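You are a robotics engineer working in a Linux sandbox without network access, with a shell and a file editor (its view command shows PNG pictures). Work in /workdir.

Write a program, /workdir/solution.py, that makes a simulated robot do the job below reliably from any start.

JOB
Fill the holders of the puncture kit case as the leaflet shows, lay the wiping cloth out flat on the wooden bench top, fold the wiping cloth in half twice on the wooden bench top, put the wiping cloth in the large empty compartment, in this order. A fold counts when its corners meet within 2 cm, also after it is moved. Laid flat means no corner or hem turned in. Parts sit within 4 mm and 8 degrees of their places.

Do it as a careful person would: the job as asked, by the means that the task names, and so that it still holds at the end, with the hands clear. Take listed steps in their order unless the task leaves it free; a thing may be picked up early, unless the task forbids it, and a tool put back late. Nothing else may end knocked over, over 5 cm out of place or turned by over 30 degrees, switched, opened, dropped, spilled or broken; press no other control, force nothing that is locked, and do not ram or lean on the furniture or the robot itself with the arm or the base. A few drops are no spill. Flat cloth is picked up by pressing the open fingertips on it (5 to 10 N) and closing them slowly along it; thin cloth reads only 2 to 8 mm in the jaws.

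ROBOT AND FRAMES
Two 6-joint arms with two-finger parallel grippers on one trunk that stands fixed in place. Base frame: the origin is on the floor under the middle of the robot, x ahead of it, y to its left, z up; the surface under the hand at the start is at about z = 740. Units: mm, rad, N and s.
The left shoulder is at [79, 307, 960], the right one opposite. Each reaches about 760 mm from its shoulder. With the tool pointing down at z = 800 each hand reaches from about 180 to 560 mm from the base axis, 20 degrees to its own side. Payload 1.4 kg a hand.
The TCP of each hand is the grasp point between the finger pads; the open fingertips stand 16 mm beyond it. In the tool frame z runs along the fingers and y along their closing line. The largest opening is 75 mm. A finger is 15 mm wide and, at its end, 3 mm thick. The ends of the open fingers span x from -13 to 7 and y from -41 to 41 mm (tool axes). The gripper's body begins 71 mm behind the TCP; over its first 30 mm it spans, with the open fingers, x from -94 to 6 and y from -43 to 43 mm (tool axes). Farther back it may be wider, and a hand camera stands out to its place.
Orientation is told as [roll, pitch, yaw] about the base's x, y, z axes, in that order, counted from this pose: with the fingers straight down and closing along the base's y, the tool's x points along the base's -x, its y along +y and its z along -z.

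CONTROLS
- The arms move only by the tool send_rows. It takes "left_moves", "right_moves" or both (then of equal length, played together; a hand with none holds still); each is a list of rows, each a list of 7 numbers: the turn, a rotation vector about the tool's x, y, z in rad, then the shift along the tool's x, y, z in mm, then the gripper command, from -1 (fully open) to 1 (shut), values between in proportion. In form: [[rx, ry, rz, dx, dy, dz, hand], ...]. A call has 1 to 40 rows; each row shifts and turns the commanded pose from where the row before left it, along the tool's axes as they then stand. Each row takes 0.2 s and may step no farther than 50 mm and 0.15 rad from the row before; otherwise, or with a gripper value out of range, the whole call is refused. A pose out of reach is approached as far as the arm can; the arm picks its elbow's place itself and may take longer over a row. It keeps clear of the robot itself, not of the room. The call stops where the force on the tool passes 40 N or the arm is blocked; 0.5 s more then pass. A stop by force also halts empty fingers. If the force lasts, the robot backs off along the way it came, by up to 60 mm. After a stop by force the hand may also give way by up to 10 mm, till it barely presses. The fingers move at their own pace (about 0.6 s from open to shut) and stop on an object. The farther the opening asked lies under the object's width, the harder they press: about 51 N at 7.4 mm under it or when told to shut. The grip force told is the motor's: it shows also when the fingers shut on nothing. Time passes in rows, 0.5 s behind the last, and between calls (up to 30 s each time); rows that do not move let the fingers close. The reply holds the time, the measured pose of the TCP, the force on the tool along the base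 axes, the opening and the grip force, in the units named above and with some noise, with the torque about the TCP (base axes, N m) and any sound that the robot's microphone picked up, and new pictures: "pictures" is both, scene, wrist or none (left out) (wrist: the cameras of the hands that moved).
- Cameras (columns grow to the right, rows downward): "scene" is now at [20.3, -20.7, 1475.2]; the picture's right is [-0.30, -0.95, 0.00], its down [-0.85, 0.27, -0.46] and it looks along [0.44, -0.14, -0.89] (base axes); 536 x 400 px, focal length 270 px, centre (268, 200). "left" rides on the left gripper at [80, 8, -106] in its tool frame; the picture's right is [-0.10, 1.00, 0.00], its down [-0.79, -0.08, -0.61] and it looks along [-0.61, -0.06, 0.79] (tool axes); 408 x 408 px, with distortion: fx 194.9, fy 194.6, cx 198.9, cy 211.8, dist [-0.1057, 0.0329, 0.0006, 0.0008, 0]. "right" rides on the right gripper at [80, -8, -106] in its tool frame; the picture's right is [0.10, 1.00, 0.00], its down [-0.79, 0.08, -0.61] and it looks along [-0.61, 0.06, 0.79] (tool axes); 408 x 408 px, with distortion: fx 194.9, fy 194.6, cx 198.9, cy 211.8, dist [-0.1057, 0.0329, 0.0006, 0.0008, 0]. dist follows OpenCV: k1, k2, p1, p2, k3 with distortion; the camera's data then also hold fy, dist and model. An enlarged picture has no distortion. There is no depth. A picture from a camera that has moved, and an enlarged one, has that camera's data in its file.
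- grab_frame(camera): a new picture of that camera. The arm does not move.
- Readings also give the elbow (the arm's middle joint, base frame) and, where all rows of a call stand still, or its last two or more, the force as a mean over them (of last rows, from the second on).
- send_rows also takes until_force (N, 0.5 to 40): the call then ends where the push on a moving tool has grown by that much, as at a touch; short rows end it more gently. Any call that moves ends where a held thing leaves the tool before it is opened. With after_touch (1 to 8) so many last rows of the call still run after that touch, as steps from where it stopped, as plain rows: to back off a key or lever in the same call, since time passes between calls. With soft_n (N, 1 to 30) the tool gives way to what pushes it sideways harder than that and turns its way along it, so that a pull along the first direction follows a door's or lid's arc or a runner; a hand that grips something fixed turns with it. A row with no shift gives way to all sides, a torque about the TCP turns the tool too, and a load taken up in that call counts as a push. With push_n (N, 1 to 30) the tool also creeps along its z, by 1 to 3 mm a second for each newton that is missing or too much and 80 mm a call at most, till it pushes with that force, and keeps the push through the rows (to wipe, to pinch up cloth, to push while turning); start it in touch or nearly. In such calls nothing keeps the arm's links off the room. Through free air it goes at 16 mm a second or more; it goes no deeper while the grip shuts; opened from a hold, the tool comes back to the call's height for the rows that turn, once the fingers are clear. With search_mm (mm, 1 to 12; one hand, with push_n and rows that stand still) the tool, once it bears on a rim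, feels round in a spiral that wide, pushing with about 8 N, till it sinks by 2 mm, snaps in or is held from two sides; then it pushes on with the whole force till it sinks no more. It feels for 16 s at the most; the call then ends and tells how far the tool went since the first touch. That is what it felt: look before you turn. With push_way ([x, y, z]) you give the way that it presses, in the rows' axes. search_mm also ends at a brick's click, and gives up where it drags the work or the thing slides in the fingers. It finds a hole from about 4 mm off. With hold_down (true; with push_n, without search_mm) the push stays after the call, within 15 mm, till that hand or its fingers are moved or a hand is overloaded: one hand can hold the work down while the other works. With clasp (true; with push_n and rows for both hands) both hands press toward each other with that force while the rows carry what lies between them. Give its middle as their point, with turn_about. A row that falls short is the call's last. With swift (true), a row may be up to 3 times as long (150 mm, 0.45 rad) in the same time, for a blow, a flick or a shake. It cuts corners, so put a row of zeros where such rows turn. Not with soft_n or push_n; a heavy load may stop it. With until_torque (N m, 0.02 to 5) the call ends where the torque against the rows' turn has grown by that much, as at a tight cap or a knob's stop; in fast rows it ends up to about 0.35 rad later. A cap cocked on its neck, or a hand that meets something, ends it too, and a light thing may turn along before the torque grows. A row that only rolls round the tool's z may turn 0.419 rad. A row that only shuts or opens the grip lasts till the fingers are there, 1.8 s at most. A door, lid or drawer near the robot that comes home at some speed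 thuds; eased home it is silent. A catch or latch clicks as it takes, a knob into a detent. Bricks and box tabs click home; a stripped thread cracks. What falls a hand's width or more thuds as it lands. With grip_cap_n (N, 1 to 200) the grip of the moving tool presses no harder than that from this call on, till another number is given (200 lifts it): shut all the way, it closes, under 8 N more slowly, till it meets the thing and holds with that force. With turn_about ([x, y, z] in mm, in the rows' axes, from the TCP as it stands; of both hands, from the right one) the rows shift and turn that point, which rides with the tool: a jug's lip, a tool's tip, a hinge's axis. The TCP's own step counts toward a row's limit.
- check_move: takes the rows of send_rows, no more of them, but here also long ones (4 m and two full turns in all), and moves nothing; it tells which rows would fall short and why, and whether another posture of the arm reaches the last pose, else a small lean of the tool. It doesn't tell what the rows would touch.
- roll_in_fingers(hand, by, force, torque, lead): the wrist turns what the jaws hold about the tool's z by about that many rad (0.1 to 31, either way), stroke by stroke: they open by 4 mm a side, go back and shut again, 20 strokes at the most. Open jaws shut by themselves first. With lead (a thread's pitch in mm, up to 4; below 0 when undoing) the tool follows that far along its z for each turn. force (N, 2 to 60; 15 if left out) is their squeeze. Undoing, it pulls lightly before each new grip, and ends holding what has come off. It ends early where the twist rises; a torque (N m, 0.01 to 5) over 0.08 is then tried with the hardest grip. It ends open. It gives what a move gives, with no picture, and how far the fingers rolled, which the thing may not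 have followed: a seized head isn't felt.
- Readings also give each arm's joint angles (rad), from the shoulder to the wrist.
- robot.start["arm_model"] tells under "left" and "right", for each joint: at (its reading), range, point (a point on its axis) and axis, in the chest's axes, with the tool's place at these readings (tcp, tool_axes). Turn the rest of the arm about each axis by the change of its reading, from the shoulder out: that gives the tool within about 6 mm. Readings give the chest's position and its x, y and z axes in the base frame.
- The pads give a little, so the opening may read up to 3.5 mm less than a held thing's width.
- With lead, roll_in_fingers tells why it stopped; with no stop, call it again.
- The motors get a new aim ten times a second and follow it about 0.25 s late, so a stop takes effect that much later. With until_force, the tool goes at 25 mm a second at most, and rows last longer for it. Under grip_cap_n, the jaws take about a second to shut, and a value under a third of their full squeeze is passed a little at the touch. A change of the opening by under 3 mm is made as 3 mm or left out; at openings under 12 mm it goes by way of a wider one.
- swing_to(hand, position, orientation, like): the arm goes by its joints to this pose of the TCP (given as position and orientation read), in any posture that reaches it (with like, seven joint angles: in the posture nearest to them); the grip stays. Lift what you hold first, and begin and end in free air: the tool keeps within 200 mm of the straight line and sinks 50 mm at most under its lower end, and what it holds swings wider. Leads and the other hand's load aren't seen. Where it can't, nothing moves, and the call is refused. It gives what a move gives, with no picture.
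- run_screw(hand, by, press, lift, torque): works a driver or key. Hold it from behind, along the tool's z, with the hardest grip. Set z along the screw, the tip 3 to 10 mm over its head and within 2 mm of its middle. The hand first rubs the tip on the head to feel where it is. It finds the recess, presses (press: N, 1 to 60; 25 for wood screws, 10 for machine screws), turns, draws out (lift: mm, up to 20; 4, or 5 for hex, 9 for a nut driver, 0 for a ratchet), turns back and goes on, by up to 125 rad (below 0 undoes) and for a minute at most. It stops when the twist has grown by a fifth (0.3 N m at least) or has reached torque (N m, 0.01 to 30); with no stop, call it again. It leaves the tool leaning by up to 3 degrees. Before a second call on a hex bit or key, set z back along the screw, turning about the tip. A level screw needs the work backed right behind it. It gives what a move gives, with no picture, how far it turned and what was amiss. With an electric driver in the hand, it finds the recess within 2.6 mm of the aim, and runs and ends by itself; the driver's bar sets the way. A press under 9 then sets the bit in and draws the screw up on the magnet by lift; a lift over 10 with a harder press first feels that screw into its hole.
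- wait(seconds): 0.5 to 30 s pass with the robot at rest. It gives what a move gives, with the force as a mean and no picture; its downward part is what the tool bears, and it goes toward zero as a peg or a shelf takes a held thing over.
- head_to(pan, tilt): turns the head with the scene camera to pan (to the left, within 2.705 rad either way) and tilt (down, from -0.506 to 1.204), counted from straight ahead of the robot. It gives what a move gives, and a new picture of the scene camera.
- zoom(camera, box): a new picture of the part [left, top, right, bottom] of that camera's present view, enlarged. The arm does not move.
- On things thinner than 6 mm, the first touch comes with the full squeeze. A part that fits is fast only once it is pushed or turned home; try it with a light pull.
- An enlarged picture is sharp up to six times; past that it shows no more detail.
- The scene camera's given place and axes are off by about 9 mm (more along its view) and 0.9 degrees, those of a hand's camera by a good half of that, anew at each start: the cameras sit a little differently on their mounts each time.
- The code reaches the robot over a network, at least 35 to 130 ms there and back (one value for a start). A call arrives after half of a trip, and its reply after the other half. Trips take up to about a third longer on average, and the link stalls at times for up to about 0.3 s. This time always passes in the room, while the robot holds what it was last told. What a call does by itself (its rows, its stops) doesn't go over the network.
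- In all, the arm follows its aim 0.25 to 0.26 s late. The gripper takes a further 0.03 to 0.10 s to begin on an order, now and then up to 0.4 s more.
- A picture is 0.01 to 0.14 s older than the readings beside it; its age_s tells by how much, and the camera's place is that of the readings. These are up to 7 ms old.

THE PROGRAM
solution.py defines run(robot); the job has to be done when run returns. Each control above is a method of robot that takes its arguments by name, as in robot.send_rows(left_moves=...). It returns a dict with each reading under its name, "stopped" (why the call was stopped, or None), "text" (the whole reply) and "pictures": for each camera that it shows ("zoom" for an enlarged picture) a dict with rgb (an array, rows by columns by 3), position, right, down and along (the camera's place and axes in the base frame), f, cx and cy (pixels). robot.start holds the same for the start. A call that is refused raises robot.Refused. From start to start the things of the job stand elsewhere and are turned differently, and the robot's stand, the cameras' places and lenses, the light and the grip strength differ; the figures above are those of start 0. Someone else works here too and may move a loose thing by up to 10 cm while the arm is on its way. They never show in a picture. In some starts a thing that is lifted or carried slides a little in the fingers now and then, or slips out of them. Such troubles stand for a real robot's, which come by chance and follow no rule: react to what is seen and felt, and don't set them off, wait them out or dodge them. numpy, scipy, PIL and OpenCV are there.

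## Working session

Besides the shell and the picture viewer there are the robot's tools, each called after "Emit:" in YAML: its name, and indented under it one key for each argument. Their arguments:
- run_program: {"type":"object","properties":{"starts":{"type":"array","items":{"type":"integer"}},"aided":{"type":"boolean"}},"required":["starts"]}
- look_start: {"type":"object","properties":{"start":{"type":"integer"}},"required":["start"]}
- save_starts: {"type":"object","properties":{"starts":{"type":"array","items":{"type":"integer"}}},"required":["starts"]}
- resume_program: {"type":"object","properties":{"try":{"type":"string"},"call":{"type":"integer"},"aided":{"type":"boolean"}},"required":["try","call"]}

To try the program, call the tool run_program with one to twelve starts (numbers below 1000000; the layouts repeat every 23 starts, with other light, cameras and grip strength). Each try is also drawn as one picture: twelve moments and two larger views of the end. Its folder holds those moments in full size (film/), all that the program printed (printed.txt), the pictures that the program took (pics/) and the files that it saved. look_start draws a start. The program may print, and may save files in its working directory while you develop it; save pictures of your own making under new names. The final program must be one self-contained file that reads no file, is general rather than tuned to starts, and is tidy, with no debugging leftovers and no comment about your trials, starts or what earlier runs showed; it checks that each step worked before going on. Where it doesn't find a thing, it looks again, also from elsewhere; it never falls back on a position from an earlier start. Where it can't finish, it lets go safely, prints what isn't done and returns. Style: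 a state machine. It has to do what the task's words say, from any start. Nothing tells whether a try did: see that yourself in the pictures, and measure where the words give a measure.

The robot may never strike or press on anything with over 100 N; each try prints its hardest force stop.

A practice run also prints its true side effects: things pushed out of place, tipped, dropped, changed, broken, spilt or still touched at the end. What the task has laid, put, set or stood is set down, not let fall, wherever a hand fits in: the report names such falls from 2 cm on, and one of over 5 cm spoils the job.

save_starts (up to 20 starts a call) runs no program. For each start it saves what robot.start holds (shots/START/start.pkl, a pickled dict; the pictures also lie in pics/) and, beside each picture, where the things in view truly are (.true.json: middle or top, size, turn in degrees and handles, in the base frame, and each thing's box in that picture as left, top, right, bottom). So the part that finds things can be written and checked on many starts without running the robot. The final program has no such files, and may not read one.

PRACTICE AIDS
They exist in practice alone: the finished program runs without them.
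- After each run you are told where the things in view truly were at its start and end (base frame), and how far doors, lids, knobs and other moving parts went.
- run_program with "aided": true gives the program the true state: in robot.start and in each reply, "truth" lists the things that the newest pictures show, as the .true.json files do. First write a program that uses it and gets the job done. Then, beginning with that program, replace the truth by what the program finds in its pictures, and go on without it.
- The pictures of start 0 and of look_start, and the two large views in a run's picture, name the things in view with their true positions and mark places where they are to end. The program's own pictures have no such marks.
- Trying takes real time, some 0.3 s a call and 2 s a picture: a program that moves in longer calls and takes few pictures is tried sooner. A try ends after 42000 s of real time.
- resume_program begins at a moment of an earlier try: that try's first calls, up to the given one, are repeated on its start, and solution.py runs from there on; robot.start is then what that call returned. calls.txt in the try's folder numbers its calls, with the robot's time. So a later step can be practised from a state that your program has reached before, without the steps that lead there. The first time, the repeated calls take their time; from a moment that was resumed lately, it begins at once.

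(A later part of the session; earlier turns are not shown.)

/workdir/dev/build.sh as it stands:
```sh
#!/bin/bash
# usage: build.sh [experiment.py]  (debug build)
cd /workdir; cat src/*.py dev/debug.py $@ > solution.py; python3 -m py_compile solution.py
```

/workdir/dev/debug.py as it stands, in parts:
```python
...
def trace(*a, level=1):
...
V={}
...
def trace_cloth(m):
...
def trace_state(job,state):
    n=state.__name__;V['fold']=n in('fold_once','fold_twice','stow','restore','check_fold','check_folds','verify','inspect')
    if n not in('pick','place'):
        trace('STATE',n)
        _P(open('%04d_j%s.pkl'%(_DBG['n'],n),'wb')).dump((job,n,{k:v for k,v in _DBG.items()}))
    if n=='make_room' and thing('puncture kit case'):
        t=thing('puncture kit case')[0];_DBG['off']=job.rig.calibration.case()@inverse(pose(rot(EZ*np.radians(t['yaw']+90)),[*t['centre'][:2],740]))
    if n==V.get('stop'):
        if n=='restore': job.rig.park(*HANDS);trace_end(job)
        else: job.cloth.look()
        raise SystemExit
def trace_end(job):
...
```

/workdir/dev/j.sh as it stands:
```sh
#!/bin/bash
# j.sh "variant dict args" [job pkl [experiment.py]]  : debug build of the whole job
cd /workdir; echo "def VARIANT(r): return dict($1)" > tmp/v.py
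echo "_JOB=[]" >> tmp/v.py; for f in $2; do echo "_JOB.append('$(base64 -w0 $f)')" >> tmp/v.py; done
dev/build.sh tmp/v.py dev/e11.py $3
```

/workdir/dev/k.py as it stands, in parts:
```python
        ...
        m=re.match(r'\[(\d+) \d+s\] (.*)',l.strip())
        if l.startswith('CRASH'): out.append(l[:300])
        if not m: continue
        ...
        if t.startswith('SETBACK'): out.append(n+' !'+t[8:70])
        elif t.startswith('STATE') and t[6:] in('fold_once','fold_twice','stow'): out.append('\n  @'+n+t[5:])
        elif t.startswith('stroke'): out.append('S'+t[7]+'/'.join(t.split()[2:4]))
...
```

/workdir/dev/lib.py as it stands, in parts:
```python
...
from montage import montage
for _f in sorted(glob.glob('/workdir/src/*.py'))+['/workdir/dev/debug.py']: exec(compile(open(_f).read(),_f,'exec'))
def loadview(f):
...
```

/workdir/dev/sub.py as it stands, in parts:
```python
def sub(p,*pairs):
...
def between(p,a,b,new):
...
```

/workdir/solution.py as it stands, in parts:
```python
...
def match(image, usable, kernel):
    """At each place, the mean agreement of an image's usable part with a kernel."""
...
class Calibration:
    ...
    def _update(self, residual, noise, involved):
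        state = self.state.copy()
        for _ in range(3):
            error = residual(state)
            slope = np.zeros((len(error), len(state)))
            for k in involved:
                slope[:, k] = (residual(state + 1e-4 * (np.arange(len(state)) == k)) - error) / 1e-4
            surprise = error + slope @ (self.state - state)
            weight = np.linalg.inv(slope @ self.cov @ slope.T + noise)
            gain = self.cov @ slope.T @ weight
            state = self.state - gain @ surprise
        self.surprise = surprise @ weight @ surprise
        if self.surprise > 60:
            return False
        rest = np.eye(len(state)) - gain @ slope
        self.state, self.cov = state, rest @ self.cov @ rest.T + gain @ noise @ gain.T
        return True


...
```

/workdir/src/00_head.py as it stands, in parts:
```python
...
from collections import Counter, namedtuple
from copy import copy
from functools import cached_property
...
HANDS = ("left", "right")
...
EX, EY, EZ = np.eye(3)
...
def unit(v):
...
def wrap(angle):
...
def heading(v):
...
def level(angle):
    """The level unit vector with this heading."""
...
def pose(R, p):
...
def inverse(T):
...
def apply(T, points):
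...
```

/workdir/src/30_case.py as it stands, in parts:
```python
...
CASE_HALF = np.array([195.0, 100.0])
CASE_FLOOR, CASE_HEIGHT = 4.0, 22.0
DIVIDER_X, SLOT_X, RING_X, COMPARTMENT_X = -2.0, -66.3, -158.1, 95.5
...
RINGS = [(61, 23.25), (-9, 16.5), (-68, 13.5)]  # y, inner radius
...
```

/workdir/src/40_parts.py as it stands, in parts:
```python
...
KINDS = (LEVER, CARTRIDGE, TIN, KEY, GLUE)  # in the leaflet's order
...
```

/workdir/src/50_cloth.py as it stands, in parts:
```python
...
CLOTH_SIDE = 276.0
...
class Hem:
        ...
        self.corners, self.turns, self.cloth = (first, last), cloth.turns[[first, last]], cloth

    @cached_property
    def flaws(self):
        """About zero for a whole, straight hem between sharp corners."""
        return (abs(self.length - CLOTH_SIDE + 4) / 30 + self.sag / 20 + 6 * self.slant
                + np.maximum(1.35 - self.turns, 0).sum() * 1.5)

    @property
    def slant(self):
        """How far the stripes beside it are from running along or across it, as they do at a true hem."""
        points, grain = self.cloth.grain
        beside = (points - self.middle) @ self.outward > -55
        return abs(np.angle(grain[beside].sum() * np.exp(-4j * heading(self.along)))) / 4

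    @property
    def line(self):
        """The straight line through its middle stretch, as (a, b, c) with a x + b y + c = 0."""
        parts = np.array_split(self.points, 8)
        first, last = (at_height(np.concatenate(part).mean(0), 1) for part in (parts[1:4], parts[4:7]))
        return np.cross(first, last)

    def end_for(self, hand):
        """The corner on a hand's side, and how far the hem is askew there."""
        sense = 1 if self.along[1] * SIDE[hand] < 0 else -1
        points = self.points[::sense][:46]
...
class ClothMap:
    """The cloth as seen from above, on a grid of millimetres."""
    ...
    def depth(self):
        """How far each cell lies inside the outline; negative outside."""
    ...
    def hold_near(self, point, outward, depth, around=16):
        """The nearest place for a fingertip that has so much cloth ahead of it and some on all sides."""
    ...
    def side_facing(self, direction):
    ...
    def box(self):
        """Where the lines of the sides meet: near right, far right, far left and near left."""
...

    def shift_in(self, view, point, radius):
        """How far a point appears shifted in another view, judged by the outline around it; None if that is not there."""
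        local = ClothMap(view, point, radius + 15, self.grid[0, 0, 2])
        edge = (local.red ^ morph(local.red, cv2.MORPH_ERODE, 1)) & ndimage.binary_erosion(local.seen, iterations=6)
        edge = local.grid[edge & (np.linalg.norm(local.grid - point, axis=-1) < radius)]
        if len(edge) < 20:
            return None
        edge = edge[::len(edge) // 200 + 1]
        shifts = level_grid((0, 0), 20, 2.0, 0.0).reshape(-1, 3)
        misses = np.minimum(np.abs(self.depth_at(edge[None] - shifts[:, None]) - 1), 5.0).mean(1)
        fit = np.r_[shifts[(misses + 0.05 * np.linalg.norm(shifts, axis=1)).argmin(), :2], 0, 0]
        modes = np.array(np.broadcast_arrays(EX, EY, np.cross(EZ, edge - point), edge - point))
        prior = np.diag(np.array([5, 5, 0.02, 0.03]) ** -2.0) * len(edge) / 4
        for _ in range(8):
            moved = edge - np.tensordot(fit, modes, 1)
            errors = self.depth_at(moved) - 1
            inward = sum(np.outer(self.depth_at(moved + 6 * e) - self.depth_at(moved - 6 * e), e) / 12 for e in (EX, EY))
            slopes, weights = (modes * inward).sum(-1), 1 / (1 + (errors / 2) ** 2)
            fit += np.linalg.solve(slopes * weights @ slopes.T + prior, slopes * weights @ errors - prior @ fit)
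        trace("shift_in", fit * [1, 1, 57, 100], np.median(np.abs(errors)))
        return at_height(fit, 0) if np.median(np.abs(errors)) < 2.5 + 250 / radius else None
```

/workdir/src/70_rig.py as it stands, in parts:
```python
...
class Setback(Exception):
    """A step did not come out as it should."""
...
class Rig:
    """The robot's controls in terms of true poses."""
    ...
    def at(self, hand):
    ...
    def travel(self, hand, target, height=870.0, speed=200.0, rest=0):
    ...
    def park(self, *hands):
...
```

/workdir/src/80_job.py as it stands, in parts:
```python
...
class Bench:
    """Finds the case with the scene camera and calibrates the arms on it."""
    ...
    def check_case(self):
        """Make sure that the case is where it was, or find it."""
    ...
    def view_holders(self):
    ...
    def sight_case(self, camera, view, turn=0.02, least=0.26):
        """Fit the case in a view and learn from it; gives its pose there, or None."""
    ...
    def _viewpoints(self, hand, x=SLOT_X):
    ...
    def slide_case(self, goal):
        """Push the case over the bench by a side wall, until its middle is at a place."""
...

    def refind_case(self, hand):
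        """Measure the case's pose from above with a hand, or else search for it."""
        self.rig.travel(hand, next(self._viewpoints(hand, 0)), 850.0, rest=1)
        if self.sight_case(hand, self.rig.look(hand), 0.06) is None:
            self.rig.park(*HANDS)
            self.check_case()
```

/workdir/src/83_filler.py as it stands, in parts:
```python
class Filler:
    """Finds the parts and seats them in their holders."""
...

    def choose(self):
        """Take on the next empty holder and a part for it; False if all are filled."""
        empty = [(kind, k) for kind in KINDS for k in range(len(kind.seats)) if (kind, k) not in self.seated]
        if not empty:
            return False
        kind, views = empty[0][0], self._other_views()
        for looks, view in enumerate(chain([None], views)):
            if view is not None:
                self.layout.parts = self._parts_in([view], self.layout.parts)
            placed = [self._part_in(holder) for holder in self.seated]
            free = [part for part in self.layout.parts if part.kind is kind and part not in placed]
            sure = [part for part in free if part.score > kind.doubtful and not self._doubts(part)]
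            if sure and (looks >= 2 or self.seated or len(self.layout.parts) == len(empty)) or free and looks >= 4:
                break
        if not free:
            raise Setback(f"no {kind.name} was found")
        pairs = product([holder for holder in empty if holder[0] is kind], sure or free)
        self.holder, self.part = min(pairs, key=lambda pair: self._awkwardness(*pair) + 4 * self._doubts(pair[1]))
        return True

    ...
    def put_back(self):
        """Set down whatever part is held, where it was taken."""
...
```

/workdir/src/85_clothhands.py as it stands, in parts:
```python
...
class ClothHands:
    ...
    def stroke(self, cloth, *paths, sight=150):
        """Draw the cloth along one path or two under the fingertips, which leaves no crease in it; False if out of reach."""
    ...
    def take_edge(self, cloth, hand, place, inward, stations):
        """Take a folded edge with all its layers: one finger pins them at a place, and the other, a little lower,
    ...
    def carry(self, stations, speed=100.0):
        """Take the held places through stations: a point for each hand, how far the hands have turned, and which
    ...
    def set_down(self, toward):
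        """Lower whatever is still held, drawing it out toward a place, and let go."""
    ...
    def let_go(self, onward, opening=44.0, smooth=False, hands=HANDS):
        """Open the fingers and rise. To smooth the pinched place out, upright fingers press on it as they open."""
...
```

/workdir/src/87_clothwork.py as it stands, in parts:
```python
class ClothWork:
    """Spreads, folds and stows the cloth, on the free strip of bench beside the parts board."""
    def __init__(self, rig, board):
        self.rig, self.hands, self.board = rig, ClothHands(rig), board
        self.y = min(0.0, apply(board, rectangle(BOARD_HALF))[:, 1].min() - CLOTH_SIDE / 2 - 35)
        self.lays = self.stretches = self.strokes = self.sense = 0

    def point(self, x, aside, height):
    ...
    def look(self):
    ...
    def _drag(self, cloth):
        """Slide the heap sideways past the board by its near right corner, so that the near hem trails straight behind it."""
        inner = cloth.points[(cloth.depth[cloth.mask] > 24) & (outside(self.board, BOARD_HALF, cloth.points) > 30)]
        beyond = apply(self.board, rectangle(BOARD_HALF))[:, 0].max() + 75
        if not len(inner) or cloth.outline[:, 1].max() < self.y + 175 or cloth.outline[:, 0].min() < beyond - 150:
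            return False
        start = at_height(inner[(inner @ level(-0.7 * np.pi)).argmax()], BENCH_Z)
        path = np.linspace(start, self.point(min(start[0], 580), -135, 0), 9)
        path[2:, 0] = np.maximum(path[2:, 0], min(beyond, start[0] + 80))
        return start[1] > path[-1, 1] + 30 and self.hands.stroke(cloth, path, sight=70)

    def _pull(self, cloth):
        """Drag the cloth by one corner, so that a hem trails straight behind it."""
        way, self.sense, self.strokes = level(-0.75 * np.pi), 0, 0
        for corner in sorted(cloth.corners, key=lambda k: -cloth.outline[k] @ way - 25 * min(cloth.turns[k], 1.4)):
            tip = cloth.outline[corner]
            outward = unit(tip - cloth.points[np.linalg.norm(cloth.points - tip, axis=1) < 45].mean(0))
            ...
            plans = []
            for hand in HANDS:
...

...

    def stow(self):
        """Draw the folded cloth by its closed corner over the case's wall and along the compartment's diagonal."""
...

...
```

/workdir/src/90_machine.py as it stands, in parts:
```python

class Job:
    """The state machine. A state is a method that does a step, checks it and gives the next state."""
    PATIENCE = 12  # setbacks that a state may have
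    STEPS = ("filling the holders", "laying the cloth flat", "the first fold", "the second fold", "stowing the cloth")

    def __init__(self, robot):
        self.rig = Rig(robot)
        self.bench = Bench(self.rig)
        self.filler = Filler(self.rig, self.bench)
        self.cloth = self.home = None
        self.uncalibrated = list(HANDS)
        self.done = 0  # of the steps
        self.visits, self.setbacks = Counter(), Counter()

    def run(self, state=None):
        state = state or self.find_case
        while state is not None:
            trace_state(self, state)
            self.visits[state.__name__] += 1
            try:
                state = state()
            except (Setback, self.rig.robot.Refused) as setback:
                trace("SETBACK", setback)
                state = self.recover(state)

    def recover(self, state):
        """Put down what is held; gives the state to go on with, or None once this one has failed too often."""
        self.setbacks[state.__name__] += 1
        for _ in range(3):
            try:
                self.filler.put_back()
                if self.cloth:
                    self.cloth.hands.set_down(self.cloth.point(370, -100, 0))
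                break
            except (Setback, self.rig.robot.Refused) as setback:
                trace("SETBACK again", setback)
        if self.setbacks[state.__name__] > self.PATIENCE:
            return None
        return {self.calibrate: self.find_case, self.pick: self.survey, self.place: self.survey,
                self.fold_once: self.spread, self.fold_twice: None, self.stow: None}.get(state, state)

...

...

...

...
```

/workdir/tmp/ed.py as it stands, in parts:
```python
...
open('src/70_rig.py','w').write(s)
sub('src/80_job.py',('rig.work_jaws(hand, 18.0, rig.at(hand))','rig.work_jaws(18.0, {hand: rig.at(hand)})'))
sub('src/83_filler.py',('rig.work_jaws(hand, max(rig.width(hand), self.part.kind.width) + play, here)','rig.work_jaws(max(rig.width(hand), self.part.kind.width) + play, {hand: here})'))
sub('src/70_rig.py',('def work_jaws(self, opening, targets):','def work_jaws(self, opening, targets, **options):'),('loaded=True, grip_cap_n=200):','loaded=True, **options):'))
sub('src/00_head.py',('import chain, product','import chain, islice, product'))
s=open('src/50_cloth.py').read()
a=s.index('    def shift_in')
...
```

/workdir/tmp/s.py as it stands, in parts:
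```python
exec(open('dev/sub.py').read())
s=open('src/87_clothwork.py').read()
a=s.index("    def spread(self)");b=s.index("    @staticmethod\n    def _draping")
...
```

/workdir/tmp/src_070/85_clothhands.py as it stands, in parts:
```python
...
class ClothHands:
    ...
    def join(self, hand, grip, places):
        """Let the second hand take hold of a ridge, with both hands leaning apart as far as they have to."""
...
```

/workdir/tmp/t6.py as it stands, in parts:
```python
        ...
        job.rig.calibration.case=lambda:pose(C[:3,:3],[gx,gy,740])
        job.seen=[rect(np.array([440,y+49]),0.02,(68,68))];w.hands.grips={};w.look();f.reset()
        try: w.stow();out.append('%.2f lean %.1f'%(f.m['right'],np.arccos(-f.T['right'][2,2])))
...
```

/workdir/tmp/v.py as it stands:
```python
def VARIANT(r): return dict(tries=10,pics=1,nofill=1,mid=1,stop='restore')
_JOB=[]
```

```bash
cd /workdir && python3 - <<'E'
import sys,re;sys.path.insert(0,'dev')
from sub import *
import glob
for f in glob.glob('src/*.py'):
    s=open(f).read();t=re.sub(r'''V\.get\(["']\w+["'], ([^)]*)\)''',r'\1',s)
    if t!=s: open(f,'w').write(t)
sub('src/50_cloth.py',('''    def shift_in(self''','''    @property
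    def folds(self):
        """How often it is neatly folded in half, judged by its outline: once, twice, or else 0."""
        right, far, left, near = np.linalg.norm(self.box - np.roll(self.box, -1, 0), axis=1)
        once = max(abs(far - CLOTH_SIDE), abs(near - CLOTH_SIDE), abs(left + right - CLOTH_SIDE), abs(left - right) + 3)
        twice = np.abs(np.array([right - 7, far + 4, left - 7, near + 4]) - CLOTH_SIDE / 2).max()
        trace("CLOTH", "o%d t%d" % (once, twice))
        return 0 if max(side.sag for side in self.sides) > 18 else 1 if once < 16 else 2 if twice < 14 else 0

    def shift_in(self'''))
sub('src/30_case.py',('CASE_FLOOR, CASE_HEIGHT = 4.0, 22.0','CASE_FLOOR, CASE_HEIGHT, COMPARTMENT_HALF = 4.0, 22.0, 96.0'))
between('src/87_clothwork.py','    def stow(self):',None,'''    # Stowing

    def stow(self):
        """Draw the folded cloth by its closed corner over the case's wall and into the compartment."""
        cloth, hand, case = self.look(), "right", self.rig.calibration.case()
        crease = cloth.side_facing(self.crease)
        facing = unit(crease.outward - crease.along)
        held = cloth.box[(cloth.box @ facing).argmax()] - facing * 34
        diagonal = heading(case[:3, 0] * np.sign(case[0, 0])) - 0.75 * np.pi
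        end = apply(case, [COMPARTMENT_X, 0, CASE_FLOOR]) + level(diagonal) * V.get("end3", 72)
        stations = self._towing(hand, held, facing, end, diagonal)
        self.hands.take_edge(cloth, hand, held, -crease.outward, stations)
        try:
            self.hands.carry(stations, 80)
        finally:
            closing = self.rig.at(hand)[:3, 1]
            self.crease = closing * np.sign(closing @ crease.outward)
        self.hands.let_go(0 * EX, 30)

    @staticmethod
    def _towing(hand, start, facing, end, diagonal):
        """Stations on a curve over the wall. The hand turns as the trailing cloth does, and at last onto the diagonal."""
        way = level(diagonal + 0.5) * min(np.linalg.norm(end - start) / 2, 200)
        gate, bend = end - way, end - 1.3 * way
        path = [(1 - t) ** 2 * start + 2 * t * (1 - t) * bend + t ** 2 * gate for t in np.linspace(0, 1, 61)]
        path += list(np.linspace(gate, end, 61)[1:])
        tail, stations = start - facing * 125, []
        for step, point in enumerate(path):
            tail = point - unit(point - tail) * 125
            yaw = np.interp(step, (85, 120), (heading(point - tail), diagonal - V.get("lag3", 0.1)))
            height = np.interp(step, (0, 40, 60, 100, 120), (12, 25, 50, 45, 8))
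            stations.append(({hand: point + EZ * height}, wrap(yaw - heading(facing))))
        return stations[10::10]

    def settle(self, view, case):
        """Whether a view shows the cloth within the compartment's walls; if it is only partly there, it is drawn in."""
        frame = case @ pose(np.eye(3), [COMPARTMENT_X, 0, CASE_FLOOR])
        cloth = ClothMap(view, frame[:3, 3], 220, frame[2, 3] + 5)
        points = apply(inverse(frame), cloth.points[cloth.depth[cloth.mask] > 0]) * [1, 1, 0]
        inside = np.abs(points).max(1) < 70
        if cloth.area < 8000 or inside.sum() < 1500:
            raise Setback("the cloth is not in the compartment")
        trace_cloth(cloth)
        trace("CLOTH in", "%d" % np.abs(points).max(), "%d %d" % tuple((points.min(0) + points.max(0))[:2] / 2), cloth.folds)
        if np.abs(points).max() < COMPARTMENT_HALF - 3:
            return True
        way = -(points.min(0) + points.max(0)) / 2
        options = points[inside & (cloth.depth[cloth.mask] > 12)]
        start = options[np.linalg.norm(options + way / 2, axis=1).argmin()]
        self.hands.stroke(cloth, apply(frame, [start, np.clip(start + way + unit(way) * 4, -65, 65)]), sight=110)
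        return False
''')
sub('src/87_clothwork.py',('cloth.points[cloth.depth[cloth.mask] > 0]','cloth.points'),
('''        self.lays = self.stretches = self.strokes = self.sense = 0
''','''        self.begin(0)

    def begin(self, sense):
        """Start over. The cloth is best laid out from its near hem, or with a sense of -1 from its far one."""
        self.lays = self.stretches = self.strokes = self.pulls = 0
        self.sense = sense
        self.crease = -EY  # which way the second crease faces
'''),
('''        way, self.sense, self.strokes = level(-0.75 * np.pi), 0, 0
''','''        way = level(np.pi * (0.25 if self.sense < 0 and self.pulls % 2 == 0 else -0.75))
        self.sense, self.strokes, self.pulls = 0, 0, self.pulls + 1
'''),
('cloth.hold_near(tip, outward, 24)','cloth.hold_near(tip, outward, 24)'),
('''        high = 45
        path = [start + (goal - start) * 0.15 + EZ * high, start + (goal - start) * 0.5 + EZ * high, goal + EZ * 20, goal + EZ * 8]''',
'''        path = [start + (goal - start) * share + EZ * height for share, height in ((0.15, 45), (0.5, 45), (1, 20), (1, 8))]'''),
('EX * lean * 0.9) for station, lean in zip(stations[-4:], (0.3, 0.7, 1, 1))]','EX * lean) for station, lean in zip(stations[-4:], (0.27, 0.63, 0.9, 0.9))]'),
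)
between('src/80_job.py','    def refind_case(',None,'''    def view_from_above(self, hand, x):
        """A hand's view of the case, from over a place on its long axis."""
        self.rig.travel(hand, next(self._viewpoints(hand, x)), 850.0, rest=1)
        return self.rig.look(hand)

    def refind_case(self, hand):
        """Measure the case's pose from above with a hand, or else search for it."""
        if self.sight_case(hand, self.view_from_above(hand, 0), 0.06) is None:
            self.rig.park(*HANDS)
            self.check_case()
''')
open('src/90_machine.py','w').write('''

class Job:
    """The state machine. A state is a method that does a step, checks it and gives the next state, or None at the end."""
    STEPS = ("filling the holders", "laying the cloth flat", "the first fold", "the second fold", "stowing the cloth")
    SETBACKS = 12  # that a state may have
    VISITS = {"spread": 40, "reopen": 3, "fold_twice": 12, "stow": 12, "settle": 8, "survey": 70}

    def __init__(self, robot):
        self.rig = Rig(robot)
        self.bench = Bench(self.rig)
        self.filler = Filler(self.rig, self.bench)
        self.cloth = None
        self.home = None  # of the case, while it is slid away from there
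        self.uncalibrated = list(HANDS)
        self.done = 0  # of the steps
        self.visits, self.setbacks = Counter(), Counter()

    def run(self, state=None):
        state = state or self.find_case
        while state is not None and self._within_patience(state.__name__):
            trace_state(self, state)
            self.visits[state.__name__] += 1
            try:
                state = state()
            except (Setback, self.rig.robot.Refused) as setback:
                trace("SETBACK", setback)
                self.setbacks[state.__name__] += 1
                self._let_go()
                state = {self.calibrate: self.find_case, self.pick: self.survey, self.place: self.survey,
                         self.fold_once: self.spread, self.fold_twice: self.inspect, self.stow: self.settle,
                         self.settle: self.inspect}.get(state, state)
        self._let_go(*HANDS)
        trace_end(self)
        self._report()

    def _within_patience(self, name):
        return self.setbacks[name] <= self.SETBACKS and self.visits[name] < self.VISITS.get(name, np.inf)

    def _let_go(self, *parked):
        """Set down whatever is held, and park some hands."""
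        for _ in range(3):
            with suppress(Setback, self.rig.robot.Refused):
                self.filler.put_back()
                if self.cloth:
                    self.cloth.hands.set_down(self.cloth.point(370, -100, 0))
                self.rig.park(*parked)
                return

    def _report(self):
        undone = list(self.STEPS[self.done:])
        if self.done and self.filler.empty():
            undone.insert(0, self.STEPS[0])
        if self.home is not None:
            undone.append("sliding the case back to its place")
        print("Not done: " + "; ".join(undone) + "." if undone else "The kit is packed.")

    def _slide(self, goal):
        if self.home is None:
            self.home = self.rig.calibration.case()[:3, 3]
        self.bench.slide_case(goal)

    # The states

    def find_case(self):
        self.rig.park(*HANDS)
        self.bench.find_case()
        self.bench.sight_case("scene", self.bench.view_holders())
        return self.calibrate

    def calibrate(self):
        while self.uncalibrated:
            self.bench.calibrate(self.uncalibrated[0])
            self.rig.park(self.uncalibrated.pop(0))
        return self.survey

    def survey(self):
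        """See which holders are filled: before each part, before the cloth, and at the very end."""
        self.filler.survey()
        if not self.filler.choose():
            self.done = max(self.done, 1)
            return self.make_room if self.done == 1 else None if self.home is None else self.restore
        case = self.rig.calibration.case()
        lack = 265 - apply(case, [[RING_X, y, 0] for y, _ in RINGS])[:, 0].min()
        if lack > 35:  # the holders are too close to the robot for a hand to get at them
            self._slide(case[:3, 3] + EX * lack)
            return self.survey
        return self.pick

    def pick(self):
        self.filler.pick()
        return self.place

    def place(self):
        self.filler.place()
        return self.survey

    def make_room(self):
        """Slide the case out of the only part of the bench that both hands reach."""
        self.cloth = ClothWork(self.rig, self.filler.layout.board)
        self._slide([400, self.cloth.y - 380 - 150 * abs(self.rig.calibration.case()[1, 0])])
        return self.spread

    def spread(self):
        self.done = 2 if self.cloth.spread() else 1
        return self.fold_once if self.done == 2 else self.spread

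    def fold_once(self):
        self.cloth.fold_once()
        return self.inspect

    def fold_twice(self):
        self.cloth.fold_twice()
        return self.inspect

    def inspect(self):
        """See whether the cloth has the folds that it should have by now."""
        folds = self.cloth.look().folds
        if not folds or folds + 2 < self.done:
            return self.reopen
        self.done = folds + 2
        return self.fold_twice if folds == 1 else self.stow

    def reopen(self):
        self.done = 1
        self.cloth.begin(-1)
        return self.spread

    def stow(self):
        self.cloth.stow()
        return self.settle

    def settle(self):
        """See that the cloth lies within the compartment."""
        view = self.bench.view_from_above("right", COMPARTMENT_X)
        case = self.bench.sight_case("right", view)
        if not self.cloth.settle(view, self.rig.calibration.case() if case is None else case):
            return self.settle
        self.done = 5
        return self.restore

    def restore(self):
        self.bench.slide_case(self.home)
        self.home = None
        return self.survey


def run(robot):
    Job(robot).run()
''')
sub('src/00_head.py',('from copy import copy','from contextlib import suppress\nfrom copy import copy'))
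sub('src/83_filler.py',('''    def choose(self):''','''    def empty(self):
        return [(kind, k) for kind in KINDS for k in range(len(kind.seats)) if (kind, k) not in self.seated]

    def choose(self):'''),('''        empty = [(kind, k) for kind in KINDS for k in range(len(kind.seats)) if (kind, k) not in self.seated]
        if not''','''        empty = self.empty()
        if not'''))
sub('dev/debug.py',("'check_fold','check_folds','verify','inspect'","'settle','inspect'"))
sub('dev/k.py',("in('fold_once','fold_twice','stow')","in('fold_once','fold_twice','stow','reopen')"),("if l.startswith('CRASH')","if l.startswith(('CRASH','Not done','The kit'))"),("out.append(l[:300])","out.append(l.strip()[:300])"))
E
sed -i 's/job.seen=\[rect/w.begin(0);job.seen=[rect/' tmp/t6.py; python3 tmp/t6.py | awk '{printf "%s; ",$0}'
```

```text
0 -268 -674 10 ['0.22 lean 0.5', '0.22 lean 0.3']; 1 -110 -559 -152 ['0.20 lean 0.0', '0.20 lean 0.0']; 2 -110 -492 0 ['0.20 lean 0.0', '0.20 lean 0.0']; 3 0 -404 -9 ['0.19 lean 0.0', '0.19 lean 0.0']; 4 0 -383 1 ['0.19 lean 0.0', '0.19 lean 0.0']; 5 -162 -547 2 ['0.22 lean 0.2', '0.22 lean 0.0']; 6 -217 -636 -15 ['0.22 lean 0.4', '0.22 lean 0.2']; 7 -114 -503 -3 ['0.20 lean 0.1', '0.20 lean 0.0']; 8 -64 -474 11 ['0.20 lean 0.0', '0.20 lean 0.0']; 9 -260 -680 15 ['0.22 lean 0.5', '0.22 lean 0.3']; 10 -214 -624 168 ['0.22 lean 0.0', '0.14 lean 0.1']; 11 -63 -468 -9 ['0.20 lean 0.0', '0.20 lean 0.0']; 12 -160 -585 17 ['0.22 lean 0.2', '0.22 lean 0.1']; 13 -138 -547 11 ['0.22 lean 0.2', '0.22 lean 0.0']; 14 -112 -518 10 ['0.20 lean 0.1', '0.20 lean 0.0']; 15 -122 -537 -13 ['0.20 lean 0.1', '0.20 lean 0.0']; 16 -67 -463 6 ['0.20 lean 0.0', '0.20 lean 0.0']; 17 -169 -554 -1 ['0.22 lean 0.2', '0.22 lean 0.0']; 18 -267 -663 -173 ['0.22 lean 0.0',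 '0.13 lean 0.0']; 19 -169 -583 -12 ['0.22 lean 0.2', '0.22 lean 0.1']; 20 -214 -630 13 ['0.22 lean 0.3', '0.22 lean 0.2']; 21 -212 -597 1 ['0.22 lean 0.2', '0.22 lean 0.1']; 22 0 -393 -5 ['0.19 lean 0.0', '0.19 lean 0.0']; 
```

```bash
cd /workdir && cat > dev/release.py <<'E'
import glob,re,ast,sys
out=[]
for f in sorted(glob.glob('/workdir/src/*.py')):
    for l in open(f):
        if re.match(r'\s*(for \w+ in \w+: )?(trace\w*|tc)\(',l): continue
        out.append(re.sub(r'''V\.get\(["']\w+["'], ([^)]*)\)''',r'\1',l))
s=''.join(out).replace('def run(self, state=None):\n        state = state or self.find_case','def run(self):\n        state = self.find_case').replace('self.surprise','misfit')
s=re.sub(r'\n *self\.view = view\n','\n',s)
ast.parse(s);assert not re.search(r'trace|V\.get|_DBG',s)
open('/workdir/solution.py','w').write(s);print(s.count('\n'),'lines')
E
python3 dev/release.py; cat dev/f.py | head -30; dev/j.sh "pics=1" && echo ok
```

```text
2718 lines
import sys,re,os
for d in sys.argv[1:]:
    out=[];cur='';last={}
    for l in open(d+'/printed.txt'):
        m=re.match(r'\[(\d+) (\d+)s\] (\w+) ?(.*)',l)
        if l.startswith('CRASH'): out.append(l[:400])
        if not m: continue
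        n,t,k,r=m.groups()
        if k in('SEAT','SEARCHED'): cur+=('>' if k=='SEARCHED' else ' ')+'%.0f'%float(r.replace(']',' ').split()[-1])
        elif k=='CHECK':
            w=r.split();tr=r[r.index('(['):] if '([' in r else '';tr=re.sub(r'[\[\](),]','',tr).split()
            if w[1]=='cartridge': tr=tr[:3]+tr[4:]
            elif w[1]!='lever': tr=tr[:4]
            s='%s %s'%(w[1][:3],'unseen' if w[3]=='unseen' else '%.1f %.1f %.1f'%tuple(map(float,w[3:6])))+' T'+','.join(tr)
            if cur: out.append(n+' '+s+cur);cur=''
            elif w[3]=='unseen' or max(map(float,w[4:6]))>float(os.environ.get('L',3.4)): out.append(n+' scene '+s)
        elif k in('SETBACK','DONE'): out.append(n+' '+k+' '+r.strip()[:90]+(t+'s' if k=='DONE' else ''))
        elif k=='NOTE' and 'first touch' not in r: out.append(n+' NOTE '+r[10:120])
    print('==',d[5:],' | '.join(out))
ok
```

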